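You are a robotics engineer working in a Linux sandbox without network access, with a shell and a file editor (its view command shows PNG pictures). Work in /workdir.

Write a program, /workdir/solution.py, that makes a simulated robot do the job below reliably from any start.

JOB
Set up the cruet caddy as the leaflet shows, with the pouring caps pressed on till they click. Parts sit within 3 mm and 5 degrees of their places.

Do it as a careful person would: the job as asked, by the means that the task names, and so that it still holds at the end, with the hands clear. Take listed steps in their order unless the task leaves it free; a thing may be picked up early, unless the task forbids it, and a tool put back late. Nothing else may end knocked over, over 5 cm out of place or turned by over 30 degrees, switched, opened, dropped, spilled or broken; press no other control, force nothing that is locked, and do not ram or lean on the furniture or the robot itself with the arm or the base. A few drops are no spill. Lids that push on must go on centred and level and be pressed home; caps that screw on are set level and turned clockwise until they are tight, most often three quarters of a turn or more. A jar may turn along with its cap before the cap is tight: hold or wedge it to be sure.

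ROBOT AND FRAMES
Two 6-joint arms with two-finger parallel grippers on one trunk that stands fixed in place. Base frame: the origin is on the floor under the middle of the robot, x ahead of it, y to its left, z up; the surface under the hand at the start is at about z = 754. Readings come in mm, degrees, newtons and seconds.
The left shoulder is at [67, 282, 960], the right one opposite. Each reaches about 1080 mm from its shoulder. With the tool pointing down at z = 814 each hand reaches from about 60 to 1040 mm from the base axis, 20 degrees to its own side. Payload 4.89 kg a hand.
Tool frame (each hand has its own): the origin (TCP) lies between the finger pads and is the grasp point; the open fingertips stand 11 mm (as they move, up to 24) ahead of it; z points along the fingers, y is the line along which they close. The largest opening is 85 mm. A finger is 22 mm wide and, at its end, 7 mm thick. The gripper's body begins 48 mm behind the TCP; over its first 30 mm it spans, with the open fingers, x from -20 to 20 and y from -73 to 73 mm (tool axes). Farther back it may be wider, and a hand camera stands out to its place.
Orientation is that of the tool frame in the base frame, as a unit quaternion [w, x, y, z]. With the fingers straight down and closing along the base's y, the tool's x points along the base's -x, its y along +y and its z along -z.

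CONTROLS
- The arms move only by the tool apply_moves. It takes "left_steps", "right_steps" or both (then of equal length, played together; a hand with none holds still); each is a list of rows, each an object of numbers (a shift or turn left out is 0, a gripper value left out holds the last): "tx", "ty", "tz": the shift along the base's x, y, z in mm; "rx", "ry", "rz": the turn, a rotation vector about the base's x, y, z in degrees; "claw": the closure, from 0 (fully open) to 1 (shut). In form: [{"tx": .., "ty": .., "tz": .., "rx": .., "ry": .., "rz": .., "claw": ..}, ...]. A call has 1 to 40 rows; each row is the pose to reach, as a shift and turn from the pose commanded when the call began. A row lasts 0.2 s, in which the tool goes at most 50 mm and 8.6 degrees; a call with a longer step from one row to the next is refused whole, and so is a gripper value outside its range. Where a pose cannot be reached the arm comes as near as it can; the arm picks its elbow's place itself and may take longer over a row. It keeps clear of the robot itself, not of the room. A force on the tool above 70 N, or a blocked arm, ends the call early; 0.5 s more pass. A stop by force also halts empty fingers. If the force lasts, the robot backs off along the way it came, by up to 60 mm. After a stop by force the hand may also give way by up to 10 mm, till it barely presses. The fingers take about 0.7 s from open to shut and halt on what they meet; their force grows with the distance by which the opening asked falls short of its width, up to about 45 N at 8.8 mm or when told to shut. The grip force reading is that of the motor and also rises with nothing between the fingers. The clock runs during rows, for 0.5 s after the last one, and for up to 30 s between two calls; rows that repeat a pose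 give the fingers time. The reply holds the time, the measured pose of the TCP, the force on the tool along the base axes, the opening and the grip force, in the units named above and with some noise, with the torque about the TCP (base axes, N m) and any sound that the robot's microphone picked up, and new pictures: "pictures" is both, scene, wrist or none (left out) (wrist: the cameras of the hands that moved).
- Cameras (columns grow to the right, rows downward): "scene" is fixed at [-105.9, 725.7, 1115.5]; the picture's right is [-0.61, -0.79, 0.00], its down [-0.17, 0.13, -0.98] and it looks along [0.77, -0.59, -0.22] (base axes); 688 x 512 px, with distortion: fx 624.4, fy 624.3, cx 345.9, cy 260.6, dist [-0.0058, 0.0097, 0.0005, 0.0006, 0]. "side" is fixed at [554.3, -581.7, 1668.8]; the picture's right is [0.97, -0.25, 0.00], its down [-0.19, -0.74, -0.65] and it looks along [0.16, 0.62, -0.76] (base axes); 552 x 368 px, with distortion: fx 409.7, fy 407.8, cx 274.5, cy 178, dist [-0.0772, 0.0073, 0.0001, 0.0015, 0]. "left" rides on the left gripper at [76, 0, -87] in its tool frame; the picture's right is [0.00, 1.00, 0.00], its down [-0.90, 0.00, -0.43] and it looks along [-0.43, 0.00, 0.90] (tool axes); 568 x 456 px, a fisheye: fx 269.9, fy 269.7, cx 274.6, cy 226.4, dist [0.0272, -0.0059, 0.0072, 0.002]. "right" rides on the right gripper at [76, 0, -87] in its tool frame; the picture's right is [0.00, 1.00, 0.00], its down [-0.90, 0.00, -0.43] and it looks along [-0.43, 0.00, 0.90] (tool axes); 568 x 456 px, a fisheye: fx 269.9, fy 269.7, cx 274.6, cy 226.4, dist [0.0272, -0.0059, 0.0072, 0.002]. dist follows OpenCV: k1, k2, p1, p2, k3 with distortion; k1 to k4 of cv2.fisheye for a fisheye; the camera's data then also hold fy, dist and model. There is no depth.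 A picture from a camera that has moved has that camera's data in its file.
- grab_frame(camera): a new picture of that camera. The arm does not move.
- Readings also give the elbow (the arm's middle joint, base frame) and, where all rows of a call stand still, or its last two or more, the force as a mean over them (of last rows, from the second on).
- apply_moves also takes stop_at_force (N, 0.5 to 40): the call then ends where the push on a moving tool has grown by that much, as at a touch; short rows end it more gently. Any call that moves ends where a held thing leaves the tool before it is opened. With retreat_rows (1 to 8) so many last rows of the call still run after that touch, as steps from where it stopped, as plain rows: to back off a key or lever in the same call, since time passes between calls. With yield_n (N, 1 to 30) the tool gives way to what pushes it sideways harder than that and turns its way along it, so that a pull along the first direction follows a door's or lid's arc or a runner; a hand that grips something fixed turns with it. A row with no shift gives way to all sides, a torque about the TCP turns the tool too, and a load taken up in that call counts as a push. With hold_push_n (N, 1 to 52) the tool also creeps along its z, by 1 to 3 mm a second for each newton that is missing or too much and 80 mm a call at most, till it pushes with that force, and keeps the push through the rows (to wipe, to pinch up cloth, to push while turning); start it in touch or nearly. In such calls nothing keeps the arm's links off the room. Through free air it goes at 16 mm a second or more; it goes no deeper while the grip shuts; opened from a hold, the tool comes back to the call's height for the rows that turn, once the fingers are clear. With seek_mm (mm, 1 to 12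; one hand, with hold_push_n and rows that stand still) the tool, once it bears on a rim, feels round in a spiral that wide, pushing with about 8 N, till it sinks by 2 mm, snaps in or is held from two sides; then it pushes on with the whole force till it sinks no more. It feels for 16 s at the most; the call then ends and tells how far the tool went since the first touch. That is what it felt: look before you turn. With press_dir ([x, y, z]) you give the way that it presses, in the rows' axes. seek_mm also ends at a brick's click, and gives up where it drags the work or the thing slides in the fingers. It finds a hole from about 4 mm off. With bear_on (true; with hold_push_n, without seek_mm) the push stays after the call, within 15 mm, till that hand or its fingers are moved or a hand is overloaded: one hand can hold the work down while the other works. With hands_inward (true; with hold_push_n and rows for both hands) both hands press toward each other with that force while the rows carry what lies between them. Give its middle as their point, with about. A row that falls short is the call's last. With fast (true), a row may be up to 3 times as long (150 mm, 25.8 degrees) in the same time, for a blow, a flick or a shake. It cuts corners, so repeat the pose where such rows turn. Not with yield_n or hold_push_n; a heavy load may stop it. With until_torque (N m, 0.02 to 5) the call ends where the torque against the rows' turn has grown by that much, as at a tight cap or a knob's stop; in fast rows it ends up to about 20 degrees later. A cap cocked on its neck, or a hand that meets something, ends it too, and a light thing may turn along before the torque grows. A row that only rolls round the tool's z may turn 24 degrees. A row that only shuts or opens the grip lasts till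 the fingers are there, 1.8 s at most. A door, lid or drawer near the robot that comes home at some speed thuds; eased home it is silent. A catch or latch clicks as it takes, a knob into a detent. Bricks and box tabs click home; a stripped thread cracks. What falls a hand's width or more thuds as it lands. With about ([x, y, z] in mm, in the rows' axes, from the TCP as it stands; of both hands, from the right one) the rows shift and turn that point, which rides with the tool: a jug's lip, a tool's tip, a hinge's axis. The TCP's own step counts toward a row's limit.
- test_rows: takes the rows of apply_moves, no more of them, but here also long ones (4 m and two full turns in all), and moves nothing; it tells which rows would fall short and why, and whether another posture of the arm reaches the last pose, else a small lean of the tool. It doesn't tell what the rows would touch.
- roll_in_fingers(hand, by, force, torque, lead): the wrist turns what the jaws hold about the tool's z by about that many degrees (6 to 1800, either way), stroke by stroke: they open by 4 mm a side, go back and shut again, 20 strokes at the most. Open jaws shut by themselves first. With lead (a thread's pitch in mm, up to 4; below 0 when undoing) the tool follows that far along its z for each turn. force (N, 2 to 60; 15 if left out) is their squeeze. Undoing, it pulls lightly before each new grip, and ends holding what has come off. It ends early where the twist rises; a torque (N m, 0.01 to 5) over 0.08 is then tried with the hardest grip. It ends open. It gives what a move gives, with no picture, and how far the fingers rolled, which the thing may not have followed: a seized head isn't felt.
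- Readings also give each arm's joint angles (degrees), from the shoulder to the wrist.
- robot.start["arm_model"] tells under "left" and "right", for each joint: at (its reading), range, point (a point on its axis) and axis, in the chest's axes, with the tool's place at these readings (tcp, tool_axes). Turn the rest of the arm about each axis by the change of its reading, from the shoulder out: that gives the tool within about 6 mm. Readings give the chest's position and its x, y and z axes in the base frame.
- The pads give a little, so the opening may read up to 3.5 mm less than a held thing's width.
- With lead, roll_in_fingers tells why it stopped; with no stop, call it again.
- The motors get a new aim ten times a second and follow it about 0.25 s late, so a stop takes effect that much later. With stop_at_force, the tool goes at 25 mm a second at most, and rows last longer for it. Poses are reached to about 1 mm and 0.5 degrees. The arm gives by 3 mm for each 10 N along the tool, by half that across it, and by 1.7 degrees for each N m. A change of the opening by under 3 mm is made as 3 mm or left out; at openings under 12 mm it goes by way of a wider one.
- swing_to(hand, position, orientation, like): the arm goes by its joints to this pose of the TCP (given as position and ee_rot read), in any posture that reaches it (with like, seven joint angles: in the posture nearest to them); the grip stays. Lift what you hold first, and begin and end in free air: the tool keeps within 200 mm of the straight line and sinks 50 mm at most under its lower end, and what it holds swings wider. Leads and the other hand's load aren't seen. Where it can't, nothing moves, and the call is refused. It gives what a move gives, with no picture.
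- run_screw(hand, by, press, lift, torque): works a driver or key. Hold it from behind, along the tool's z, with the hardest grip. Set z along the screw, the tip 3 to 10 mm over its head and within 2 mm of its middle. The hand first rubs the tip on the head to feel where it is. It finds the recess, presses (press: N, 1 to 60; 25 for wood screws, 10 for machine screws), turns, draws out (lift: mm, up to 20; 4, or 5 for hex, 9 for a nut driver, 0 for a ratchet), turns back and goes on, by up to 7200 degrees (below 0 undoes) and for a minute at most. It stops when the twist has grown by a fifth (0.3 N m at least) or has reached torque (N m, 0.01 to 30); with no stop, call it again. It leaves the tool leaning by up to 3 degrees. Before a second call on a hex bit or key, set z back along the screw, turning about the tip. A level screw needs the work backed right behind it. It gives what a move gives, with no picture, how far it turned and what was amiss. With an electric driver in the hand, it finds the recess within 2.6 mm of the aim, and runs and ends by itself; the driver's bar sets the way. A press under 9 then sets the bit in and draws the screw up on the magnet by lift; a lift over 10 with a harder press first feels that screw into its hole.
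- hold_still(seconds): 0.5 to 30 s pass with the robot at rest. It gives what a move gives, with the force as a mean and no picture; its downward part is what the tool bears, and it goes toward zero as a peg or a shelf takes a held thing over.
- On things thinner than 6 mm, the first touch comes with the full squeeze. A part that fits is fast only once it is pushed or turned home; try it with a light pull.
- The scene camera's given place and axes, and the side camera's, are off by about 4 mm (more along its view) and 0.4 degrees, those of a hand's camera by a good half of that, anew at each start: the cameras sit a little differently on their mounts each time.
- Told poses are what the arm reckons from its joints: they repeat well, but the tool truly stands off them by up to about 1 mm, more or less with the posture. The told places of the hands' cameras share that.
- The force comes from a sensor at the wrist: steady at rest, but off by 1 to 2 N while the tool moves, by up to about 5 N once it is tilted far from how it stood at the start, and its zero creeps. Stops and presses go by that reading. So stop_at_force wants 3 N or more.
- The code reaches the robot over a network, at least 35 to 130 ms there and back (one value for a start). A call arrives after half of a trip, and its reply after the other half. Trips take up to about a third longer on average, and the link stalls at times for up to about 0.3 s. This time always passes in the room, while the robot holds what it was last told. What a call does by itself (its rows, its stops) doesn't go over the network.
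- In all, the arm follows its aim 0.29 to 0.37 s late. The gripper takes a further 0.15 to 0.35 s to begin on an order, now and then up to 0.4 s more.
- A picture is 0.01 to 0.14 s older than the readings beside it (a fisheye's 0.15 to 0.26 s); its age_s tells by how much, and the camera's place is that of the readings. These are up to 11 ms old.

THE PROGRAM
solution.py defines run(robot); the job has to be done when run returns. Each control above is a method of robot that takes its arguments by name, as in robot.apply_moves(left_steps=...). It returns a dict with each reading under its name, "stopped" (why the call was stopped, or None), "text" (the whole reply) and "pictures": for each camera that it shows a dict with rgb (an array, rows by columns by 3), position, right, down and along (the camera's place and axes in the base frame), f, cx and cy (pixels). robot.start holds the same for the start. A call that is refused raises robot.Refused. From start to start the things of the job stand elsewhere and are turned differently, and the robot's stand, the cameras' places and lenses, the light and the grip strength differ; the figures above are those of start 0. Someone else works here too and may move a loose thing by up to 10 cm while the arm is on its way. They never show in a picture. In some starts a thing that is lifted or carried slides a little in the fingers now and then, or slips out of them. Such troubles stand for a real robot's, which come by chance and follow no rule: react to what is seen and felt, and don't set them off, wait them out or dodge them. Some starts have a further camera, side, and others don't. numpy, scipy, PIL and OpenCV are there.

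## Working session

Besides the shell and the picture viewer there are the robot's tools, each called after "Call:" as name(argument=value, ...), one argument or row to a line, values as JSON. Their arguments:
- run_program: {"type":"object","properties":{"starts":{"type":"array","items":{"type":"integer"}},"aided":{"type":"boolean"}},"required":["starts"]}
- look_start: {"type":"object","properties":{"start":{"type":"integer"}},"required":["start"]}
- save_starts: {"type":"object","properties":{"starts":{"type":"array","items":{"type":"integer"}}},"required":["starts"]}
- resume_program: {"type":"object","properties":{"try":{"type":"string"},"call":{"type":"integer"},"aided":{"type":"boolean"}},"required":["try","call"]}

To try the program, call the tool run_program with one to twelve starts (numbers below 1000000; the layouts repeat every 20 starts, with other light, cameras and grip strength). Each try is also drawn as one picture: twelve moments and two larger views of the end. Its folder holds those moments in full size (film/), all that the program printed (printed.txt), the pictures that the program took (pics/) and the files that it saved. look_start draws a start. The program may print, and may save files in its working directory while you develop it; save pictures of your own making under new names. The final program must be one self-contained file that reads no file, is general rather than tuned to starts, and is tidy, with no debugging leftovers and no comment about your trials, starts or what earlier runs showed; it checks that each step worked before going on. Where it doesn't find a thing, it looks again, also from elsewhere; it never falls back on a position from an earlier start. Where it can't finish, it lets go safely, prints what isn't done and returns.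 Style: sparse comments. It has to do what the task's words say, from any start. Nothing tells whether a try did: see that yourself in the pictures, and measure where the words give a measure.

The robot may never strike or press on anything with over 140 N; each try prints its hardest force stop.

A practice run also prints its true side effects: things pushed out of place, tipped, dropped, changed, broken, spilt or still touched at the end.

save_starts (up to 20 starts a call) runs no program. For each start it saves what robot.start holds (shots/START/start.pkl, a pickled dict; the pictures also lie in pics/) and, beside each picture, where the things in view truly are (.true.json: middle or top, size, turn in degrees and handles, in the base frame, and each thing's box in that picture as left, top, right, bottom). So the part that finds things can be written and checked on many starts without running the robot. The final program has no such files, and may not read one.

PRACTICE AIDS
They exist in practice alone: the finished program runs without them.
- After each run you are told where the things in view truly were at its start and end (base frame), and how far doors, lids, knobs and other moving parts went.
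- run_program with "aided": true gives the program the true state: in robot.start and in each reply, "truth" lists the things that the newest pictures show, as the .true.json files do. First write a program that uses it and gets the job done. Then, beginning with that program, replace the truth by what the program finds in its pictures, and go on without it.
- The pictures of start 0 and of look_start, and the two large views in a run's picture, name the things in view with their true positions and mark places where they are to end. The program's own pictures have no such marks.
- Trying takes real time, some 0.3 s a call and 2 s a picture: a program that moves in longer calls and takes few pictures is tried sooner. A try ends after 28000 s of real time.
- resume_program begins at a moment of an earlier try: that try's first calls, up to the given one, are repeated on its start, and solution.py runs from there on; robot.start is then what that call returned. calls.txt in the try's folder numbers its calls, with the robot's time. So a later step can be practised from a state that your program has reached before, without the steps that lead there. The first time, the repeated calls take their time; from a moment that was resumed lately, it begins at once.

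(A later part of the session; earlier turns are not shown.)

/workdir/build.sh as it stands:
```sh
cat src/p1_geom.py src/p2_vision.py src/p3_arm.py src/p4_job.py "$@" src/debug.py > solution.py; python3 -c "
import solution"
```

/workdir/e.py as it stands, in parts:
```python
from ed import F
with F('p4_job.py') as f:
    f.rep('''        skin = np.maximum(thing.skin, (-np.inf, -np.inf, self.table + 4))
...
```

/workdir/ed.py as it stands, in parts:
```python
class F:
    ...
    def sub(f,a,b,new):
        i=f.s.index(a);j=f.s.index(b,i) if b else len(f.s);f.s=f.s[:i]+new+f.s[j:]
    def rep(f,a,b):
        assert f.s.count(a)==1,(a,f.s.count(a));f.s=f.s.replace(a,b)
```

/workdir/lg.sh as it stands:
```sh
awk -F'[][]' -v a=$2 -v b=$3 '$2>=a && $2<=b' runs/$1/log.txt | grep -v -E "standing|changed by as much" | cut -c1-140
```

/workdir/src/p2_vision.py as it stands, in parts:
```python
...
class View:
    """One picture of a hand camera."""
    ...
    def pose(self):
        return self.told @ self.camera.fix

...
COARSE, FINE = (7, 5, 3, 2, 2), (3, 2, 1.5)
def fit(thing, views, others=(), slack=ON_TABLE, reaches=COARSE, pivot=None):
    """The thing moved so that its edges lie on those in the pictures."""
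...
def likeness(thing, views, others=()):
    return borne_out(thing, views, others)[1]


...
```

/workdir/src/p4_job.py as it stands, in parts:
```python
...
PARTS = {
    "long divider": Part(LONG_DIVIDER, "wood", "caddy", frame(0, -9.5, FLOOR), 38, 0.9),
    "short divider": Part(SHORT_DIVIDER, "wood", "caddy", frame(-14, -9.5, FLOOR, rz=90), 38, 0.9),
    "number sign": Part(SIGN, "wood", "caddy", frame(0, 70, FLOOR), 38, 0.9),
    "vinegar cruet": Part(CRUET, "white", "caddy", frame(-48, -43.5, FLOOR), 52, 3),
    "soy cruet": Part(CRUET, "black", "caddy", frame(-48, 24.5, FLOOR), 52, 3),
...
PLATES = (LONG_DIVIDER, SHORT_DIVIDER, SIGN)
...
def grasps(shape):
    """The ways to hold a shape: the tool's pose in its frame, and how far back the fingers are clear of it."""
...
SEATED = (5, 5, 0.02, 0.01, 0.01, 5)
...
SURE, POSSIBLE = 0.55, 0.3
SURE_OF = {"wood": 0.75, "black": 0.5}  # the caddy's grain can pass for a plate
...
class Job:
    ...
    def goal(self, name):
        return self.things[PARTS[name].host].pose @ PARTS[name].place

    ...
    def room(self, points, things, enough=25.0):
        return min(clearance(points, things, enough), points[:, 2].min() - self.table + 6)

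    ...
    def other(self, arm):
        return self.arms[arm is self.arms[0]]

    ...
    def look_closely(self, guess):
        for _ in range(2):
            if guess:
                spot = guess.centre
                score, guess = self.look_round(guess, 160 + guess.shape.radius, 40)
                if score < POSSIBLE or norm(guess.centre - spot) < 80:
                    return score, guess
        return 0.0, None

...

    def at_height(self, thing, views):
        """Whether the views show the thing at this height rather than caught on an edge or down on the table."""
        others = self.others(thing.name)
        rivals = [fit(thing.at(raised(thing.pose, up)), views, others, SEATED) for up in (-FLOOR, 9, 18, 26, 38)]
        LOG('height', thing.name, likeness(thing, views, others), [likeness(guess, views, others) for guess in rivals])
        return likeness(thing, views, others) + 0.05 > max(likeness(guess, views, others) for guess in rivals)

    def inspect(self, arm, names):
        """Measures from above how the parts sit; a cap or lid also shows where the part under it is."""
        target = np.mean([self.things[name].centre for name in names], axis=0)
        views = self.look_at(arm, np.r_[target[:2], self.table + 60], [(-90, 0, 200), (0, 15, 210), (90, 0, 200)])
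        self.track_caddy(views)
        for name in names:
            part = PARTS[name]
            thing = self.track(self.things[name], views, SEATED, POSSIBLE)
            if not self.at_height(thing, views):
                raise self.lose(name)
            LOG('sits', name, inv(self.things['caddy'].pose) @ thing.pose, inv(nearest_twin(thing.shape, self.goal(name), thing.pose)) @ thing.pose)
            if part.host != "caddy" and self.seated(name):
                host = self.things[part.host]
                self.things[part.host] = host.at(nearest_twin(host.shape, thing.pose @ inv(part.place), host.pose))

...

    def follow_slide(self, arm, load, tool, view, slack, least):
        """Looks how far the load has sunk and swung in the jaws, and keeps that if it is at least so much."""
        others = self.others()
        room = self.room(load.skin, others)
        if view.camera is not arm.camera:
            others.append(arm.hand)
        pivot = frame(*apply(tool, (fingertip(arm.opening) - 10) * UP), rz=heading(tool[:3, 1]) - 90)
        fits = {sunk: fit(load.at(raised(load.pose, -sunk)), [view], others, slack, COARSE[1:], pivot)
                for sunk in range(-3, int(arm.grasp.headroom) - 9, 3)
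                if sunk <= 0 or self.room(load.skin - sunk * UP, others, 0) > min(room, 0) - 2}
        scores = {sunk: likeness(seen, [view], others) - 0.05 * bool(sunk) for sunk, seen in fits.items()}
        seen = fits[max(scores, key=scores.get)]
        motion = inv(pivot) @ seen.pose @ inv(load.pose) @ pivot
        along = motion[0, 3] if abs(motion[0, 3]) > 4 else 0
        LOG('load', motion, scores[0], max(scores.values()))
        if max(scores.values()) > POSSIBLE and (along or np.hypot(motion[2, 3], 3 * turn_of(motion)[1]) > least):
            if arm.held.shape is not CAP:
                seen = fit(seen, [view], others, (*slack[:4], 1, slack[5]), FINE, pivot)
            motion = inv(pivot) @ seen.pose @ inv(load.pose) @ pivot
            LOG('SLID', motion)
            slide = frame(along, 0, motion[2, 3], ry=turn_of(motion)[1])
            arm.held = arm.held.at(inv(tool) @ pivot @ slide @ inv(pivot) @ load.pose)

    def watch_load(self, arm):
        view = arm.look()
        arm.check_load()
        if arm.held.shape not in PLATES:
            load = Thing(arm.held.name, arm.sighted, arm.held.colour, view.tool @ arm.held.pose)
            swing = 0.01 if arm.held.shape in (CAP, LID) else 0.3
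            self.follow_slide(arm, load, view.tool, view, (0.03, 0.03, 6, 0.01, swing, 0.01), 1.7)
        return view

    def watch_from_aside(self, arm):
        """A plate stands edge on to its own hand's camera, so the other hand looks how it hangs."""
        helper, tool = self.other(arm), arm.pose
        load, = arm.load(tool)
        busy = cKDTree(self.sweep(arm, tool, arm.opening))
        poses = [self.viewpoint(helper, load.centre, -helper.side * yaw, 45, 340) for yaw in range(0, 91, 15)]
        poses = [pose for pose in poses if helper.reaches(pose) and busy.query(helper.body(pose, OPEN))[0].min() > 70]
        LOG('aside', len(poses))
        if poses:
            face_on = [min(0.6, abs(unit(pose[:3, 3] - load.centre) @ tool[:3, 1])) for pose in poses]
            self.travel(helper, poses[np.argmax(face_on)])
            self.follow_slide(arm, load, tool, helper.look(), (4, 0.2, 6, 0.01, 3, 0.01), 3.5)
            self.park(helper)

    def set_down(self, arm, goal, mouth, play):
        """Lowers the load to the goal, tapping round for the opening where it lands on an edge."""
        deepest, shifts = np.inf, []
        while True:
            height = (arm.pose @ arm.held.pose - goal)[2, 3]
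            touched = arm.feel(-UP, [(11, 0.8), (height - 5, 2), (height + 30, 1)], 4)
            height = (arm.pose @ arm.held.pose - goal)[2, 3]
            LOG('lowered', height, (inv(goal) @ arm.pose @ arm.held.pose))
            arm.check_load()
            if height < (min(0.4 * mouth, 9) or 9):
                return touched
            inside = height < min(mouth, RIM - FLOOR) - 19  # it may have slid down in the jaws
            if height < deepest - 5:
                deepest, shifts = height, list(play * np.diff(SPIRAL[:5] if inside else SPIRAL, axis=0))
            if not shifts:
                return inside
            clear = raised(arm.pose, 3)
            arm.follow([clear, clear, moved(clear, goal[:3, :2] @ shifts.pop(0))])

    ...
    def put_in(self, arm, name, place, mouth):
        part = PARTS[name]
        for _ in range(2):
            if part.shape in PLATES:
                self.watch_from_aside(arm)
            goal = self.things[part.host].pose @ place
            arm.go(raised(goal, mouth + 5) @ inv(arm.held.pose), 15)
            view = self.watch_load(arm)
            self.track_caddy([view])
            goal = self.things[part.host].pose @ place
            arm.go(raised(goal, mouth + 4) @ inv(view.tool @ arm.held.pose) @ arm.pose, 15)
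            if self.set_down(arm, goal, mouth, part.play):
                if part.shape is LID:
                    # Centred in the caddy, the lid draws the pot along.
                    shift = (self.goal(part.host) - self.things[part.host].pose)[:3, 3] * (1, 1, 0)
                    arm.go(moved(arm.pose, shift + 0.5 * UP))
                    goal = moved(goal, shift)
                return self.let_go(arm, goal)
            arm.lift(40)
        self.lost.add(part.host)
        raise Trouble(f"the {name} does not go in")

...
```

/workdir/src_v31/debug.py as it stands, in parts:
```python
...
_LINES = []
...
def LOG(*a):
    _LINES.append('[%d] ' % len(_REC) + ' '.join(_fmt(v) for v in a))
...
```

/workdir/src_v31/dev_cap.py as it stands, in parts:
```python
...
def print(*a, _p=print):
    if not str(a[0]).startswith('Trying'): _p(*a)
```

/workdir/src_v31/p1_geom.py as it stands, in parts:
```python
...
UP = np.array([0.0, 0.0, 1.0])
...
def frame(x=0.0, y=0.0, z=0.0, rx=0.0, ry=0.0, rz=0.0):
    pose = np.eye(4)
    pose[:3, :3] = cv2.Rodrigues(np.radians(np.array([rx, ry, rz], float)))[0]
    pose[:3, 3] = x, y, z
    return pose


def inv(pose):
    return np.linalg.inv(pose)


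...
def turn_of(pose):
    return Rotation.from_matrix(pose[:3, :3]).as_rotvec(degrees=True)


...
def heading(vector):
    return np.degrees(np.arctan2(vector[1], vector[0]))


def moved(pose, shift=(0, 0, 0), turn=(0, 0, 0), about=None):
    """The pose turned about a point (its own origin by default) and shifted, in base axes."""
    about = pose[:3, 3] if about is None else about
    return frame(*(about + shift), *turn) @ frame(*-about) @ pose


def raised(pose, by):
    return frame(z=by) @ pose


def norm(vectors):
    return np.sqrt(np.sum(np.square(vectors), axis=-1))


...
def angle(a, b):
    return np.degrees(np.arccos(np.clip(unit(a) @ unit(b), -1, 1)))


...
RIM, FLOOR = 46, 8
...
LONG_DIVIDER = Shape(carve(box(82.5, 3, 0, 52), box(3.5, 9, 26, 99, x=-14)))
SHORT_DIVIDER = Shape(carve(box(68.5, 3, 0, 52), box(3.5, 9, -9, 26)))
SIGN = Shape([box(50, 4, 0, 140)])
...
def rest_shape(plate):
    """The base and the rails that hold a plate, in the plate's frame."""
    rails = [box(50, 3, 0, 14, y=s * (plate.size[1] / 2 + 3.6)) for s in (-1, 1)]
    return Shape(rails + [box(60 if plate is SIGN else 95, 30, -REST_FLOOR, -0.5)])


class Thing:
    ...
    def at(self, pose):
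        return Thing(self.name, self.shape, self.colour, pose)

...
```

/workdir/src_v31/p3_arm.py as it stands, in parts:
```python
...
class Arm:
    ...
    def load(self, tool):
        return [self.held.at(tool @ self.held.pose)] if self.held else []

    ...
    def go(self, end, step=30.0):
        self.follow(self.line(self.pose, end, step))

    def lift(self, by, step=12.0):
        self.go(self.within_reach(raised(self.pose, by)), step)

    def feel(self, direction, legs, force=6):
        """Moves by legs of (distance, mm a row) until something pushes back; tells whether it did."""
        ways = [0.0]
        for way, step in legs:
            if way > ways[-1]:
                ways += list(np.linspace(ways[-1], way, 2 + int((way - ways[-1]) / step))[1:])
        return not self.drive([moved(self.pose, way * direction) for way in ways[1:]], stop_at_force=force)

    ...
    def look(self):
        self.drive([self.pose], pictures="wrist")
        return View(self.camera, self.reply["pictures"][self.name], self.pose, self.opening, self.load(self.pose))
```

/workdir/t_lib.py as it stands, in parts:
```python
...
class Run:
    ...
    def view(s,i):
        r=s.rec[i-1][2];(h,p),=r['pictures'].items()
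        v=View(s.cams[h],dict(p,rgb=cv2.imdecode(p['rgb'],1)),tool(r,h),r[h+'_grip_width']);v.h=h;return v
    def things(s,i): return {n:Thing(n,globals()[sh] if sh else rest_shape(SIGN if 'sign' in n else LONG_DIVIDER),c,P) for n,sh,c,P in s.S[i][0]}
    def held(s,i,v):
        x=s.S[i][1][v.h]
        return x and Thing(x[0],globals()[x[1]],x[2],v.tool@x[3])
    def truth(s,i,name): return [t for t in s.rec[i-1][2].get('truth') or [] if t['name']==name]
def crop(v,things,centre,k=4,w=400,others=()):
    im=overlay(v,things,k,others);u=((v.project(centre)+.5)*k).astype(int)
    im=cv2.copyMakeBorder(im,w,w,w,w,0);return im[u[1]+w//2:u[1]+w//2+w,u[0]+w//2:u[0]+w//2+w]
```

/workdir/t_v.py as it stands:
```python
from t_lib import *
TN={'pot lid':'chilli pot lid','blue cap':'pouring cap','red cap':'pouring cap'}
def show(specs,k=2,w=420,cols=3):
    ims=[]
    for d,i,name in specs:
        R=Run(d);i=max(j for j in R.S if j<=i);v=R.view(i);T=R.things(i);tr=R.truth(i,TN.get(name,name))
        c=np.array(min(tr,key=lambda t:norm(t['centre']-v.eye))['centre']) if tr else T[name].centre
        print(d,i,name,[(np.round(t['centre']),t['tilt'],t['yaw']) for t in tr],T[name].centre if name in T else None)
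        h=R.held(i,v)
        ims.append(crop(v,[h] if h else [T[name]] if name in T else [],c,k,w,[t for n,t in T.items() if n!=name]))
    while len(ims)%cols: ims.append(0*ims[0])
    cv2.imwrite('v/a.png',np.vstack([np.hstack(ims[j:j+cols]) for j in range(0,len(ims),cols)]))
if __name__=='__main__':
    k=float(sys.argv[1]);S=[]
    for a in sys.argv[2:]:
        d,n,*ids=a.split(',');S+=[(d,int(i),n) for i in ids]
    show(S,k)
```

```bash
cd /workdir && sh lg.sh 033_start205 52 55;  sh lg.sh 033_start205 97 135 | head -24; python3 - <<'E'
from t_lib import *
R=Run('033_start205')
for i in sorted(R.S):
    if 40<i<130:
        print(i,[(t['name'][:5],np.round(t['centre']).tolist(),t['yaw'],t['tilt']) for n in ('cruet caddy','long divider') for t in R.truth(i,n)])
for i in list(range(51,62))+list(range(94,108)):
    r=R.rec[i-1][2];print(i,r['left_position'],r['left_contact_force'],r['left_wrist_torque'],r['left_grip_width'],(r['stopped'] or '')[:50])
E
python3 t_v.py 1.2 "033_start205,long divider,46,48,51,100,103,112"
```

```text
[53] lowered 30.35 <0.48 0.82 30.35 | 0.11 0.01 0.34>
[55] lowered 26.16 <-0.47 0.57 26.16 | 0.02 0.09 0.35>
[97] lowered 15.45 <0.96 0.60 15.45 | 0.03 -0.07 0.26>
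[106] track caddy <2.74 -0.48 -0.52 | -0.01 -0.00 0.20> 0.91
[106] track long divider <1.17 -1.36 -0.00 | 0.00 -0.00 1.51> 0.77
[106] height long divider 0.60 (0.56 0.61 0.50 0.52 0.46)
[106] sits long divider <1.17 -10.86 8.00 | 0.00 -0.00 1.51> <1.17 -1.36 -0.00 | 0.00 -0.00 1.51>
[106] == short divider 38 ((18.49 left 6 0.00 0.01))
[108] track short divider <0.24 0.18 -0.34 | -0.00 -0.00 -0.12> 0.97
[110] track short divider <-0.51 -0.17 -0.58 | 0.00 0.00 0.00> 0.97
[114] grip 6.00 20.40
[114] held 0.89
[118] track caddy <-0.00 0.38 0.02 | -0.00 -0.00 0.04> 0.91
[118] aside 7
[120] load <0.66 0.07 0.72 | 0.00 -0.36 0.00> 0.88 0.88
[123] track caddy <-0.01 -0.09 -0.27 | -0.00 -0.00 0.03> 0.93
[125] lowered 33.74 <0.11 0.19 33.74 | -0.21 -0.21 -0.19>
[127] lowered 33.84 <0.26 0.71 33.84 | -0.21 -0.21 -0.19>
[129] lowered 35.04 <1.10 0.38 35.04 | -0.21 -0.21 -0.19>
[131] lowered 33.74 <1.13 1.09 33.74 | -0.21 -0.21 -0.19>
[133] lowered 33.44 <1.85 0.87 33.44 | -0.33 -0.22 -0.19>
[135] lowered 33.64 <0.05 -0.21 33.64 | -0.21 -0.21 -0.19>
42 [('cruet', [618.0, 66.0, 765.0], 85.0, 0), ('long ', [787.0, 296.0, 776.0], -106.0, 0)]
46 [('cruet', [618.0, 66.0, 765.0], 85.0, 0), ('long ', [629.0, 65.0, 855.0], 84.0, 1)]
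48 [('cruet', [618.0, 66.0, 765.0], 85.0, 0), ('long ', [629.0, 65.0, 855.0], 84.0, 1)]
51 [('cruet', [618.0, 66.0, 765.0], 85.0, 0), ('long ', [628.0, 65.0, 819.0], 84.0, 1)]
102 [('cruet', [619.0, 68.0, 765.0], 85.0, 0), ('long ', [628.0, 66.0, 795.0], 85.0, 14)]
104 [('cruet', [619.0, 68.0, 765.0], 85.0, 0), ('long ', [628.0, 66.0, 795.0], 85.0, 14)]
106 [('cruet', [619.0, 68.0, 765.0], 85.0, 0), ('long ', [628.0, 66.0, 795.0], 85.0, 14)]
108 [('cruet', [619.0, 68.0, 765.0], 85.0, 0), ('long ', [628.0, 66.0, 795.0], 85.0, 14)]
110 [('cruet', [619.0, 68.0, 765.0], 85.0, 0), ('long ', [628.0, 66.0, 795.0], 85.0, 14)]
114 [('cruet', [619.0, 68.0, 765.0], 85.0, 0), ('long ', [628.0, 66.0, 795.0], 85.0, 14)]
118 [('cruet', [619.0, 68.0, 765.0], 85.0, 0), ('long ', [628.0, 66.0, 795.0], 85.0, 14)]
120 [('cruet', [619.0, 68.0, 765.0], 85.0, 0), ('long ', [628.0, 66.0, 795.0], 85.0, 14)]
123 [('cruet', [619.0, 68.0, 765.0], 85.0, 0), ('long ', [629.0, 66.0, 795.0], 85.0, 14)]
51 [629.2, 68.1, 840.2] [-0.5, -0.1, -0.3] [0.0, -0.07, 0.01] 6.0 
52 [628.2, 67.3, 840.1] [-0.2, 0.2, -0.2] [-0.02, -0.02, 0.01] 6.0 
53 [628.2, 68.0, 827.8] [-0.1, -0.3, -0.8] [0.03, -0.03, 0.0] 6.0 stopped in row 17 (left hand): the force on the to
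54 [628.1, 65.9, 831.1] [-0.3, 0.3, -0.7] [-0.06, -0.03, 0.0] 6.0 
55 [628.3, 67.1, 823.6] [0.5, 0.1, 0.1] [-0.02, -0.01, -0.01] 6.0 stopped in row 13 (left hand): the force on the to
56 [629.0, 67.2, 826.7] [0.1, -0.2, -0.8] [0.01, 0.02, 0.01] 6.0 
57 [629.0, 67.7, 817.0] [0.0, -0.2, -0.5] [0.02, 0.02, -0.01] 6.0 stopped in row 16 (left hand): the force on the to
58 [629.2, 66.3, 820.7] [0.0, 0.1, -1.1] [-0.03, 0.05, 0.01] 6.0 
59 [629.1, 66.7, 813.0] [0.4, 0.2, 0.6] [-0.11, 0.02, 0.04] 6.0 stopped in row 13 (left hand): the force on the to
60 [629.5, 67.4, 815.7] [-1.0, 0.0, -0.6] [-0.04, 0.03, 0.08] 6.0 
61 [629.8, 66.8, 813.5] [-0.2, 0.2, 0.4] [-0.13, 0.04, 0.09] 6.0 stopped in row 8 (left hand): the force on the too
94 [629.8, 68.6, 815.5] [-2.2, -0.2, -0.6] [-0.04, 0.06, 0.16] 6.0 
95 [629.9, 68.2, 812.8] [-0.5, -0.1, -0.2] [0.01, 0.01, 0.03] 6.0 stopped in row 7 (left hand): the force on the too
96 [628.6, 68.3, 815.8] [0.4, 0.4, -0.6] [-0.03, 0.01, -0.03] 6.0 
97 [628.4, 68.4, 812.9] [0.4, 0.0, -0.1] [-0.02, -0.01, -0.03] 6.0 stopped in row 8 (left hand): the force on the too
98 [628.3, 68.4, 812.9] [0.0, 0.0, -0.1] [-0.01, 0.01, 0.0] 14.0 
99 [628.8, 69.4, 858.8] [0.0, -0.3, -0.7] [0.03, 0.01, -0.01] 14.0 
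100 [628.7, 69.5, 888.5] [-0.4, -0.2, -0.7] [0.02, -0.05, 0.0] 14.0 
101 [609.9, 34.2, 911.1] [0.1, 0.4, -0.4] [-0.06, 0.05, 0.0] 85.2 
102 [610.0, 34.3, 911.0] [-0.1, 0.4, -0.5] [-0.07, 0.02, 0.0] 85.2 
103 [630.0, 63.2, 926.7] [-0.2, -0.4, -0.4] [0.03, -0.04, 0.01] 85.2 
104 [629.9, 63.2, 926.5] [-0.1, -0.4, -0.2] [0.03, -0.02, 0.0] 85.2 
105 [647.8, 94.9, 911.5] [-0.4, 0.1, -0.2] [-0.01, -0.04, 0.0] 85.2 
106 [647.7, 94.9, 911.4] [-0.4, 0.0, -0.2] [0.0, -0.05, 0.01] 85.2 
107 [701.9, 300.9, 898.7] [-0.1, 0.0, -0.4] [0.0, -0.01, 0.01] 85.2 
033_start205 46 long divider [(array([629.,  65., 855.]), 1, 84.0)] None
033_start205 48 long divider [(array([629.,  65., 855.]), 1, 84.0)] None
033_start205 51 long divider [(array([628.,  65., 819.]), 1, 84.0)] None
033_start205 51 long divider [(array([628.,  65., 819.]), 1, 84.0)] None
033_start205 102 long divider [(array([628.,  66., 795.]), 14, 85.0)] [628.6   64.55 775.83]
033_start205 110 long divider [(array([628.,  66., 795.]), 14, 85.0)] [630.8   68.31 775.84]
```

View /workdir/v/a.png

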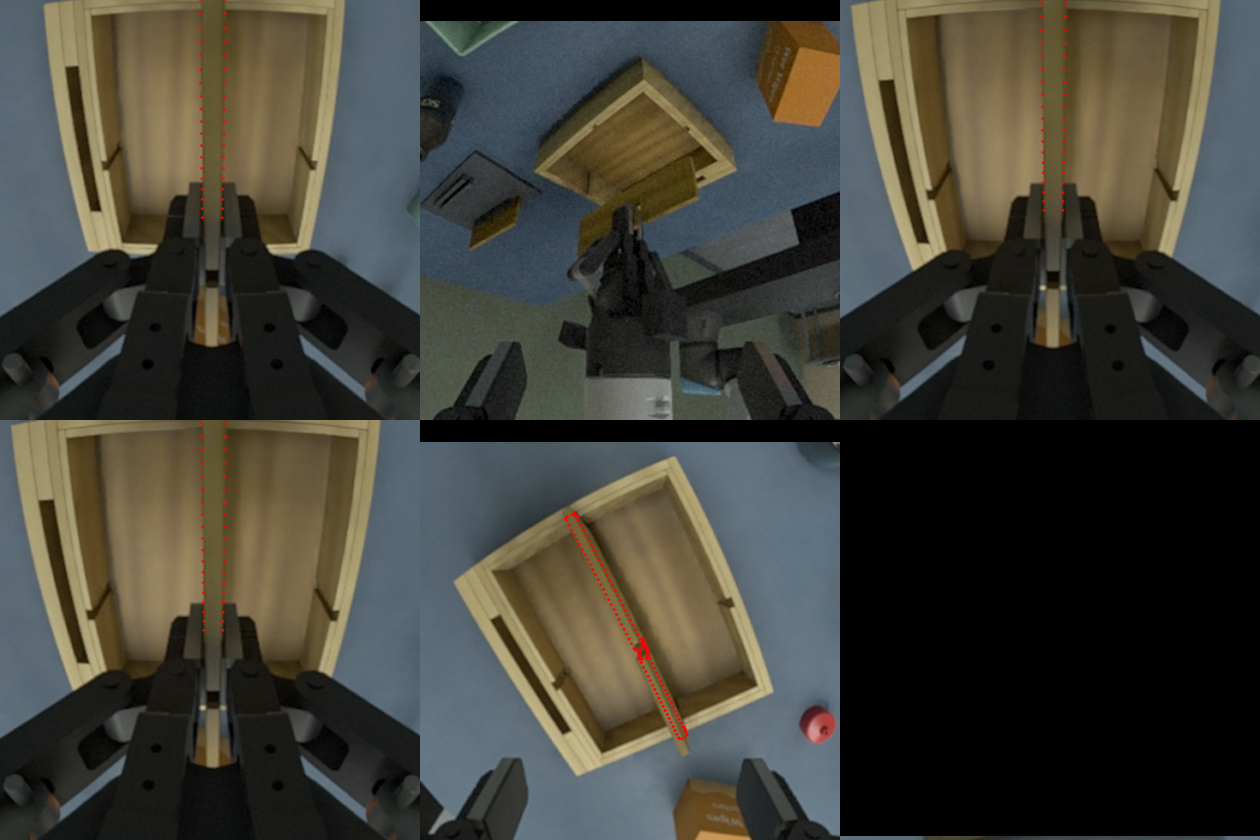

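```bash
cd /workdir && cat > t_low.py <<'E'
import glob,re,collections,sys
n=collections.Counter();L=collections.defaultdict(list)
for f in sorted(glob.glob('runs/0*/log.txt')):
    if f[5:8]<(sys.argv[1:] or ['017'])[0]: continue
    name=None;seq=[];slid='';relay=False
    def flush():
        global seq
        if seq and name in('long','short','number') and not relay:
            n[name]+=1
            if len(seq)>1: print(f[5:17],name,'grip',grip,slid,'first',off,' '.join('%.0f'%h for h in seq[:24]))
        seq=[]
    for l in open(f):
        w=l.split()
        if len(w)<3: 
            relay|='relay' in l;continue
        if w[1]=='lowered':
            if not seq: off=w[3][1:],w[4],w[-1][:-1]
            seq.append(float(w[2]))
        elif w[1]!='*':
            flush()
            if w[1]=='==': name=w[2];slid='';relay=False
            if w[1]=='TROUBLE': relay=True
            if w[1]=='SLID': slid='SLID %s %s'%(w[4],w[7])
            if w[1]=='grip': grip=w[3]
            if w[1]=='height': L[w[2]].append(float(w[4]))
print(n)
for k,v in L.items(): print(k,sorted(v)[:6])
E
python3 t_low.py | grep -v "205 short"
```

```text
017_start129 short grip 42.30  first ('0.08', '0.34', '0.03') 33 34 -1
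018_start136 long grip 42.30  first ('0.51', '0.13', '-0.23') 32 -1
019_start139 short grip 34.40 SLID 8.14 -1.16 first ('-0.25', '0.38', '0.02') 37 37 37 36 36 36 36 36 36 36 36 36 36 36 36 36 35 35 36 36 36
019_start139 short grip 34.40 SLID -0.88 1.73 first ('0.29', '-0.29', '-0.01') 38 37 38 37 37 37 37 37 36 37 37 37 36 37 37 37 37 37 36 36 35
019_start139 short grip 34.20  first ('-0.22', '-0.16', '0.05') 22 -1
019_start143 short grip 34.60  first ('-0.57', '-0.40', '-0.03') 34 -0
019_start146 long grip 42.10 SLID 3.06 1.04 first ('-0.41', '0.04', '0.04') 35 3
019_start149 number grip 42.30  first ('-0.30', '0.47', '-0.04') 36 36 -1
020_start139 short grip 33.80  first ('-0.45', '0.15', '0.02') 34 -1
020_start140 long grip 38.20  first ('0.33', '0.03', '0.21') 33 -1
020_start140 short grip 38.20  first ('0.44', '-0.38', '0.27') 35 37 35 36 34 36 36 34 34 37 37 36 1
020_start150 long grip 40.70  first ('-0.75', '-0.16', '-0.17') 35 0
020_start150 short grip 40.10 SLID -28.55 0.34 first ('0.31', '-0.07', '-0.05') 32 33 33 33 31 34 34 -2
020_start151 short grip 36.20  first ('0.37', '-0.19', '0.33') 35 36 35 35 1
025_start150 long grip 39.80  first ('0.25', '-0.62', '0.39') 36 37 36 36 1
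025_start150 short grip 40.50  first ('0.20', '0.20', '-0.08') 36 37 37 36 34 36 37 34 35 38 36 37 0
025_start151 short grip 36.00  first ('0.14', '0.04', '-0.05') 34 35 35 34 -1
026_start155 long grip 30.60  first ('0.31', '0.34', '-0.28') 32 33 32 33 -1
026_start155 number grip 31.90  first ('1.05', '-0.32', '0.13') 36 37 36 -1
026_start156 short grip 29.20 SLID -0.56 -2.28 first ('0.57', '-0.16', '0.12') 32 32 32 32 -1
026_start156 number grip 30.80  first ('-0.29', '0.12', '-0.32') 38 39 38 38 2
027_start160 long grip 41.70  first ('0.04', '0.43', '0.03') 32 33 33 33 -2
027_start165 short grip 18.00  first ('-0.53', '0.47', '0.03') 35 -1
027_start167 long grip 28.80  first ('-0.36', '0.21', '-0.18') 33 34 -1
028_start172 short grip 42.30 SLID -29.93 -0.02 first ('-1.74', '-0.01', '-0.09') 34 34 35 35 35 -1
028_start175 short grip 23.70 SLID -1.53 -4.83 first ('-0.34', '-0.38', '0.13') 34 33 34 33 31 33 33 28 5
028_start175 number grip 24.60 SLID -2.82 4.04 first ('0.45', '-0.27', '0.00') 37 38 38 36 1
028_start176 long grip 29.90  first ('-0.43', '0.18', '0.08') 17 17 17 17 17 17 17 17 17 17 17 17 17 17 17 17 17 17 17 17 17
028_start176 long grip 29.90 SLID -7.90 -1.18 first ('-0.58', '0.03', '-0.12') 10 11 10 10 10 9 10 9 9
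028_start176 short grip 29.70  first ('-0.43', '0.42', '0.11') 33 33 33 33 -2
029_start178 long grip 24.70  first ('-0.04', '-0.02', '0.16') 34 1
029_start182 short grip 20.40  first ('0.58', '0.60', '-0.18') 34 34 35 35 30 24 22 22 22 21
030_start186 long grip 40.10 SLID 2.67 1.30 first ('-0.12', '0.00', '-0.27') 35 3
033_start200 short grip 23.70  first ('0.01', '-0.13', '-0.07') 31 -1
033_start205 long grip 20.40 SLID -5.67 1.19 first ('0.48', '0.82', '0.34') 30 26 20 16 16 16 16 16 16 16 15 16 16 15 15 16 16 16 15 16 15 15 15
033_start206 short grip 32.10  first ('-0.45', '-0.29', '-0.38') 33 -2
033_start209 short grip 35.60  first ('-0.33', '-0.09', '0.25') 33 34 33 -1
033_start210 short grip 28.00 SLID -31.26 -0.74 first ('0.26', '-0.14', '-0.03') 37 35 36 36 36 35 35 36 36 35 36 36 36 34 34 35 35 36 37 36 36
033_start210 short grip 28.00 SLID -31.26 -0.74 first ('-0.02', '-0.47', '0.01') 35 35 35 35 35 35 35 35 35 34 35 34 35 34 34 34 34 34 34 34 34
033_start210 short grip 28.20  first ('-0.68', '-0.30', '-0.11') 33 0
Counter({'short': 108, 'long': 82, 'number': 74})
long [0.6, 0.84, 0.88, 0.88, 0.89, 0.89]
short [0.9, 0.91, 0.93, 0.93, 0.94, 0.94]
number [0.82, 0.86, 0.88, 0.88, 0.89, 0.89]
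vinegar [0.88, 0.89, 0.89, 0.89, 0.9, 0.9]
soy [0.74, 0.84, 0.86, 0.87, 0.88, 0.88]
blue [0.78, 0.81, 0.81, 0.81, 0.81, 0.82]
red [0.78, 0.78, 0.79, 0.79, 0.8, 0.81]
chilli [0.76, 0.79, 0.79, 0.81, 0.81, 0.82]
wipes [0.91, 0.92, 0.93, 0.93, 0.94, 0.94]
pot [0.75, 0.77, 0.77, 0.77, 0.79, 0.79]
```

```bash
cd /workdir && python3 - <<'E'
from ed import F
with F('p4_job.py') as f:
    f.rep('''    def follow_slide(self, arm, load, tool, view, slack, least):''','''    def follow_slide(self, arm, load, tool, view, slack, least, swings=(0,)):''')
    f.rep('''        fits = {sunk: fit(load.at(raised(load.pose, -sunk)), [view], others, slack, COARSE[1:], pivot)
                for sunk in range(-3, int(arm.grasp.headroom) - 9, 3)
                if sunk <= 0 or self.room(load.skin - sunk * UP, others, 0) > min(room, 0) - 2}
        scores = {sunk: likeness(seen, [view], others) - 0.05 * bool(sunk) for sunk, seen in fits.items()}
''','''        guesses = {(sunk, swing): load.at(pivot @ frame(z=-sunk, ry=swing) @ inv(pivot) @ load.pose)
                   for sunk in range(-3, int(arm.grasp.headroom) - 9, 3) for swing in swings
                   if sunk <= 0 or self.room(load.skin - sunk * UP, others, 0) > min(room, 0) - 2}
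        fits = {slide: fit(guess, [view], others, slack, COARSE[1:], pivot) for slide, guess in guesses.items()}
        scores = {slide: likeness(seen, [view], others) - 0.05 * any(slide) for slide, seen in fits.items()}
''')
    f.rep("motion, scores[0], max","motion, scores[0, 0], max")
    f.rep("(4, 0.2, 6, 0.01, 3, 0.01), 3.5)","(4, 0.2, 6, 0.01, 3, 0.01), 3.5, range(-15, 16, 5))")
    f.rep('''    def set_down(self, arm, goal, mouth, play):''','''    def set_down(self, arm, goal, mouth, play, wary=False):''')
    f.rep('''                return touched
''','''                return touched
            if wary and height < mouth - 10:  # a plate with one end on the rim swings in the jaws
                return False
''')
    f.rep('''        for _ in range(2):
            if part.shape in PLATES:
                self.watch_from_aside(arm)
''','''        for wary in (True, True, True, False) if part.shape in PLATES else (False, False):
            if part.shape in PLATES:
                self.watch_from_aside(arm)
''')
    f.rep("self.set_down(arm, goal, mouth, part.play)","self.set_down(arm, goal, mouth, part.play, wary)")
E
cat > t_aside.py <<'E'
import sys,glob,pickle,re,time,types
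exec(''.join(open(f'src/{p}.py').read() for p in ('p1_geom','p2_vision','p3_arm','p4_job','debug')))
cv2.setNumThreads(1);np.set_printoptions(precision=1,suppress=True,linewidth=170)
out=[]
for d in [d[:-10] for d in sorted(glob.glob('runs/0*/state.pkl')) if d[5:8]>='019'][int(sys.argv[1])::2]:
    S,c,table=pickle.load(open(d+'/state.pkl','rb'));start,rec=pickle.load(open(d+'/rec.pkl','rb'))
    if 'arm_model' not in start: continue
    J=Job(types.SimpleNamespace(start=start));J.table=table;J.lost=set()
    for a in J.arms: a.camera.fix,a.camera.zoom,a.camera.mounts=c[a.name]
    for i in map(int,re.findall(r'aside [1-9]\n\[(\d+)\] load',open(d+'/log.txt').read())):
        r=rec[i-1][2];(h,p),=r['pictures'].items();helper,=[a for a in J.arms if a.name==h];arm=J.other(helper);arm.reply=helper.reply=r
        J.things={n:Thing(n,globals()[sh] if sh else rest_shape(SIGN if 'sign' in n else LONG_DIVIDER),k,P) for n,sh,k,P in S[i][0]}
        n,sh,k,P=S[i][1][arm.name];arm.held=Thing(n,globals()[sh],k,P);helper.held=None;arm.grasp=grasps(arm.held.shape)[0]
        tr=[t for t in r.get('truth') or [] if t['name']==n];tc=[t for t in r.get('truth') or [] if t['name']=='cruet caddy']
        if not tr or not tc or 'caddy' not in J.things: continue
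        bias=J.things['caddy'].centre-tc[0]['centre']
        tool=arm.pose;load,=arm.load(tool);t0=time.time();_LINES.clear()
        J.follow_slide(arm,load,tool,View(helper.camera,p,helper.pose,85),(4,0.2,6,0.01,3,0.01),3.5,eval(sys.argv[2]))
        new,=arm.load(tool);ax=frame(rz=heading(tool[:3,1])-90)[:3,:3]
        err=lambda t:np.r_[((tr[0]['centre']+bias-t.centre)@ax)[[0,2]],tr[0]['tilt']-angle(t.pose[:3,2],UP)]
        out.append((d[5:],i,n,err(load),err(new),_LINES[0][4:],time.time()-t0))
pickle.dump(out,open(f'data/aside{sys.argv[1]}.pkl','wb'))
E
cat > t_aside2.py <<'E'
import pickle,numpy as np
np.set_printoptions(precision=1,suppress=True,linewidth=170)
O=sorted(sum((pickle.load(open(f'data/aside{i}.pkl','rb')) for i in (0,1)),[]),key=lambda o:o[:2]);print(len(O),np.mean([o[-1] for o in O]))
for o in O:
    if (abs(o[3])>(2.5,9,3)).any() or (abs(o[4])>(2.2,4,1.6)).any(): print(o[0],o[1],o[2][:5],o[3],o[4],o[5][5:].replace('-0.00 ','').replace('0.00 ',''))
E
python3 t_aside.py 0 "range(-15,16,5)" & python3 t_aside.py 1 "range(-15,16,5)"; wait; python3 t_aside2.py
```

```text
Traceback (most recent call last):
  File "/workdir/t_aside.py", line 18, in <module>
    J.follow_slide(arm,load,tool,View(helper.camera,p,helper.pose,85),(4,0.2,6,0.01,3,0.01),3.5,eval(sys.argv[2]))
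                                 ~~~~^^^^^^^^^^^^^^^^^^^^^^^^^^^^^^^^
  File "<string>", line 333, in __init__
cv2.error: OpenCV(4.12.0) /io/opencv/modules/imgproc/src/box_filter.dispatch.cpp:370: error: (-215:Assertion failed) !_src.empty() in function 'boxFilter'

Traceback (most recent call last):
  File "/workdir/t_aside.py", line 18, in <module>
    J.follow_slide(arm,load,tool,View(helper.camera,p,helper.pose,85),(4,0.2,6,0.01,3,0.01),3.5,eval(sys.argv[2]))
                                 ~~~~^^^^^^^^^^^^^^^^^^^^^^^^^^^^^^^^
  File "<string>", line 333, in __init__
cv2.error: OpenCV(4.12.0) /io/opencv/modules/imgproc/src/box_filter.dispatch.cpp:370: error: (-215:Assertion failed) !_src.empty() in function 'boxFilter'

Traceback (most recent call last):
  File "/workdir/t_aside2.py", line 3, in <module>
    O=sorted(sum((pickle.load(open(f'data/aside{i}.pkl','rb')) for i in (0,1)),[]),key=lambda o:o[:2]);print(len(O),np.mean([o[-1] for o in O]))
             ~~~^^^^^^^^^^^^^^^^^^^^^^^^^^^^^^^^^^^^^^^^^^^^^^^^^^^^^^^^^^^^^^^^^^
  File "/workdir/t_aside2.py", line 3, in <genexpr>
    O=sorted(sum((pickle.load(open(f'data/aside{i}.pkl','rb')) for i in (0,1)),[]),key=lambda o:o[:2]);print(len(O),np.mean([o[-1] for o in O]))
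                              ~~~~^^^^^^^^^^^^^^^^^^^^^^^^^^^
FileNotFoundError: [Errno 2] No such file or directory: 'data/aside0.pkl'
```

```bash
cd /workdir && sed -i "s/View(helper.camera,p,helper/View(helper.camera,dict(p,rgb=cv2.imdecode(p['rgb'],1)),helper/" t_aside.py && (python3 t_aside.py 0 "range(-15,16,5)" & python3 t_aside.py 1 "range(-15,16,5)"; wait); python3 t_aside2.py
```

```text
216 0.28311042211673876
019_start139 112 short [-4.   7.  -0.5] [ 0.6 -0.7 -0.6] <-4.66 0.05 8.05 | -1.04 0.00> 0.86 0.86
019_start139 160 short [-4.   0.6  1.9] [-4.2  0.6  0.3] <-3.69 0.04 -0.47 | 1.72 0.00> 0.91 0.91
020_start150 114 short [ -2.6 -26.3   0.8] [1.7 2.4 0.7] <-4.34 0.04 -28.86 | -0.08 -0.00> 0.50 0.82
026_start157 237 numbe [-0.9 11.7  0.5] [-1.  -1.5  0.6] <-0.54 0.09 12.83 | 0.20 -0.00> 0.64 0.87
028_start172 125 short [ -2.3 -28.6   0.6] [-2.3  1.4  0.6] <-2.39 0.06 -29.94 | -0.01 0.00> 0.53 0.80
028_start175 118 short [-1.1 -2.4  3.7] [-1.3  0.7 -0.5] <-0.92 0.07 -1.58 | -4.75 0.00> 0.92 0.92
028_start175 234 numbe [ 3.3 -2.7  3.8] [-0.6  0.1  0.2] <6.72 -0.08 -2.86 | 4.04 0.00> 0.85 0.85
028_start176 120 long  [  1.  -16.6  -0.2] [ 1.2 -5.3 -4.6] <-0.31 -0.01 -9.69 | 5.48 -0.00> 0.56 0.60
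029_start182 111 short [-2.8  0.5  0.6] [-2.8 -1.6  0.5] <-0.07 -0.03 1.93 | 1.12 0.00> 0.70 0.72
033_start203 77 short [ 0.1 -3.4  4.7] [-0.2  0.3 -0. ] <0.08 -0.05 -2.35 | -4.56 -0.00> 0.87 0.87
033_start205 168 short [-3.3 15.3  6.5] [-3.3  2.  -3.7] <-2.62 0.01 7.62 | -13.00 0.00> 0.50 0.51
033_start205 263 short [-0.5 -2.3  3.9] [-0.3 -0.1 -0.1] <0.41 0.06 -0.76 | 3.67 0.00> 0.87 0.87
033_start205 783 short [-1.6 -2.7  7.9] [-1.3 -2.1  1.8] <0.49 0.03 1.12 | 6.45 0.00> 0.75 0.75
033_start205 1879 short [-0.3 -1.8  4.9] [-0.   0.2  0.6] <0.45 0.06 -0.47 | 4.14 0.00> 0.77 0.77
033_start210 120 short [  3.1 -29.8   0.8] [3.1 0.5 0.6] <2.97 0.04 -30.26 | 0.68 -0.00> 0.38 0.59
033_start210 168 short [3.9 1.6 0.7] [3.9 1.6 0.7] <2.29 0.03 -0.12 | 0.77 -0.00> 0.68 0.68
```

```bash
cd /workdir && python3 - <<'E'
from ed import F
with F('p4_job.py') as f:
    f.rep('''        along = motion[0, 3] if abs(motion[0, 3]) > 4 else 0
''','')
    f.rep("and (along or np.hypot(motion[2, 3], 3 * turn_of(motion)[1]) > least):","and np.hypot(norm(motion[:3, 3]), 3 * turn_of(motion)[1]) > least:")
    f.rep("frame(along, 0, motion[2, 3]","frame(motion[0, 3], 0, motion[2, 3]")
    f.rep("3, 0.01), 3.5, range","3, 0.01), 4, range")
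from t_lib import *
ims=[]
for d,i in (('028_start176',120),('033_start205',168),('033_start210',120)):
    R=Run(d);v=R.view(i);h='left' if v.h=='right' else 'right';x=R.S[i][1][h];t=Thing(x[0],globals()[x[1]],x[2],tool(R.rec[i-1][2],h)@x[3])
    ims.append(crop(v,[t],t.centre,2.5,420))
cv2.imwrite('v/a.png',np.hstack(ims))
E
```

```text
(no output)
```

View /workdir/v/a.png

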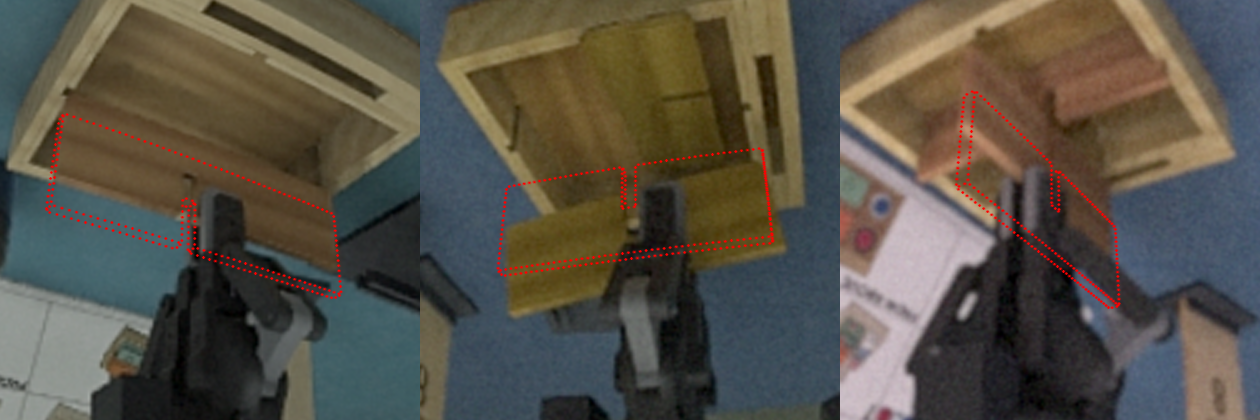

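```bash
cd /workdir && python3 - <<'E'
from ed import F
with F('p4_job.py') as f:
    f.rep("slack, least, swings=(0,)):","slides, slack, least):")
    f.rep('''                   for sunk in range(-3, int(arm.grasp.headroom) - 9, 3) for swing in swings
''','''                   for sunk, swing in slides
''')
    f.rep('''            self.follow_slide(arm, load, view.tool, view, (0.03''','''            slides = [(sunk, 0) for sunk in range(-3, int(arm.grasp.headroom) - 9, 3)]
            self.follow_slide(arm, load, view.tool, view, slides, (0.03''')
    f.rep('''            self.follow_slide(arm, load, tool, helper.look(), (4, 0.2, 6, 0.01, 3, 0.01), 4, range(-15, 16, 5))
''','''            slides = itertools.product(range(-21, 37, 3), range(-15, 16, 5))
            self.follow_slide(arm, load, tool, helper.look(), slides, (4, 0.2, 6, 0.01, 3, 0.01), 4)
''')
    f.rep('''            arm.lift(40)
        self.lost.add(part.host)
''','''            arm.lift(mouth + 45 - (arm.pose @ arm.held.pose - goal)[2, 3])
        self.lost |= {part.host, "long divider"} if part.shape is SHORT_DIVIDER else {part.host}
''')
    f.sub('''    def at_height(self''','''    def inspect(self''','''    def sits_down(self, thing, views):
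        """Whether the views show the thing at this height rather than caught on an edge or down on the table."""
        others = self.others(thing.name)
        rivals = [fit(thing.at(raised(thing.pose, up)), views, others, SEATED) for up in (-FLOOR, 9, 18, 26, 38)]
        LOG('height', thing.name, likeness(thing, views, others), [likeness(guess, views, others) for guess in rivals])
        to_beat = max(likeness(guess, views, others) - 0.05 for guess in rivals)
        return likeness(thing, views, others) > max(to_beat, SURE_OF.get(thing.colour, SURE))

''')
    f.rep("self.at_height(","self.sits_down(")
E
sed -n '/def sits_down/,/def hold_cost/p' src/p4_job.py | head -14
sed -i 's/(4,0.2,6,0.01,3,0.01),3.5,eval(sys.argv\[2\]))/itertools.product(range(-21,37,3),range(-15,16,5)),(4,0.2,6,0.01,3,0.01),4)/' t_aside.py; (python3 t_aside.py 0 & python3 t_aside.py 1; wait); python3 t_aside2.py
```

```text
    def sits_down(self, thing, views):
        """Whether the views show the thing at this height rather than caught on an edge or down on the table."""
        others = self.others(thing.name)
        rivals = [fit(thing.at(raised(thing.pose, up)), views, others, SEATED) for up in (-FLOOR, 9, 18, 26, 38)]
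        LOG('height', thing.name, likeness(thing, views, others), [likeness(guess, views, others) for guess in rivals])
        to_beat = max(likeness(guess, views, others) - 0.05 for guess in rivals)
        return likeness(thing, views, others) > max(to_beat, SURE_OF.get(thing.colour, SURE))

    def inspect(self, arm, names):
        """Measures from above how the parts sit; a cap or lid also shows where the part under it is."""
        target = np.mean([self.things[name].centre for name in names], axis=0)
        views = self.look_at(arm, np.r_[target[:2], self.table + 60], [(-90, 0, 200), (0, 15, 210), (90, 0, 200)])
        self.track_caddy(views)
        for name in names:
216 0.7499912348058488
019_start139 112 short [-4.   7.  -0.5] [ 0.6 -0.7 -0.6] <-4.66 0.05 8.05 | -1.04 0.00> 0.86 0.86
019_start139 160 short [-4.   0.6  1.9] [-0.5  0.6  0.3] <-3.69 0.04 -0.47 | 1.72 0.00> 0.91 0.91
020_start150 114 short [ -2.6 -26.3   0.8] [1.7 2.4 0.7] <-4.34 0.04 -28.86 | -0.08 -0.00> 0.50 0.82
026_start157 237 numbe [-0.9 11.7  0.5] [ 0.1 -1.5  0.6] <-0.54 0.09 12.83 | 0.20 -0.00> 0.64 0.87
028_start172 125 short [ -2.3 -28.6   0.6] [0.  1.4 0.6] <-2.39 0.06 -29.94 | -0.01 0.00> 0.53 0.80
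028_start175 118 short [-1.1 -2.4  3.7] [-0.4  0.7 -0.5] <-0.92 0.07 -1.58 | -4.75 0.00> 0.92 0.92
028_start175 234 numbe [ 3.3 -2.7  3.8] [-0.7  0.1  0.2] <6.72 -0.08 -2.86 | 4.04 0.00> 0.85 0.85
028_start176 120 long  [  1.  -16.6  -0.2] [ 1.5 -5.3 -4.6] <-0.31 -0.01 -9.69 | 5.48 -0.00> 0.56 0.60
029_start182 111 short [-2.8  0.5  0.6] [-2.8  0.5  0.6] <-0.28 -0.03 1.95 | 1.01 0.00> 0.70 0.73
033_start203 77 short [ 0.1 -3.4  4.7] [-0.3  0.3 -0. ] <0.08 -0.05 -2.35 | -4.56 -0.00> 0.87 0.87
033_start205 168 short [-3.3 15.3  6.5] [ 0.3  0.2 -0.8] <-3.64 0.06 12.60 | -8.20 0.00> 0.50 0.86
033_start205 263 short [-0.5 -2.3  3.9] [-0.7 -0.1 -0.1] <0.41 0.06 -0.76 | 3.67 0.00> 0.87 0.87
033_start205 783 short [-1.6 -2.7  7.9] [-1.8 -2.1  1.8] <0.49 0.03 1.12 | 6.45 0.00> 0.75 0.75
033_start205 1879 short [-0.3 -1.8  4.9] [-0.4  0.2  0.6] <0.45 0.06 -0.47 | 4.14 0.00> 0.77 0.77
033_start210 120 short [  3.1 -29.8   0.8] [0.1 0.5 0.6] <2.97 0.04 -30.26 | 0.68 -0.00> 0.38 0.59
033_start210 168 short [3.9 1.6 0.7] [3.9 1.6 0.7] <2.29 0.03 -0.12 | 0.77 -0.00> 0.68 0.68
```

```bash
cd /workdir && cat > src/dev_swing.py <<'E'


_set_down, _N = Job.set_down, collections.Counter()
def _sd(self, arm, goal, mouth, play, wary=False):
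    name = arm.held.name
    if mouth and arm.held.shape in PLATES:
        _N[name] += 1
        half = arm.held.shape.size[0] / 2
        if _N[name] <= 2:
            LOG('TROUBLE SWING')
            arm.go(moved(arm.pose, goal[:3, 0] * (5 if _N[name] == 1 else -5)))
            if _N[name] == 1:
                for _ in range(3):
                    arm.feel(-UP, [((arm.pose @ arm.held.pose - goal)[2, 3] - (18 if half > 60 else 26), 1)], 12)
                LOG('forced', (arm.pose @ arm.held.pose - goal)[2, 3])
                return True
            arm.feel(-UP, [((arm.pose @ arm.held.pose - goal)[2, 3] - 25, 1)], 12)
            arm.lift(3)
    return _set_down(self, arm, goal, mouth, play, wary)
Job.set_down = _sd
for _k in list(PARTS)[3:]:
    pass
_done = Job.done
Job.done = lambda s, n: n in list(PARTS)[3:] or _done(s, n)
Job.check_all = lambda s: None
TRIES = 7
E
sh build.sh src/dev_swing.py
```

```text
(no output)
```

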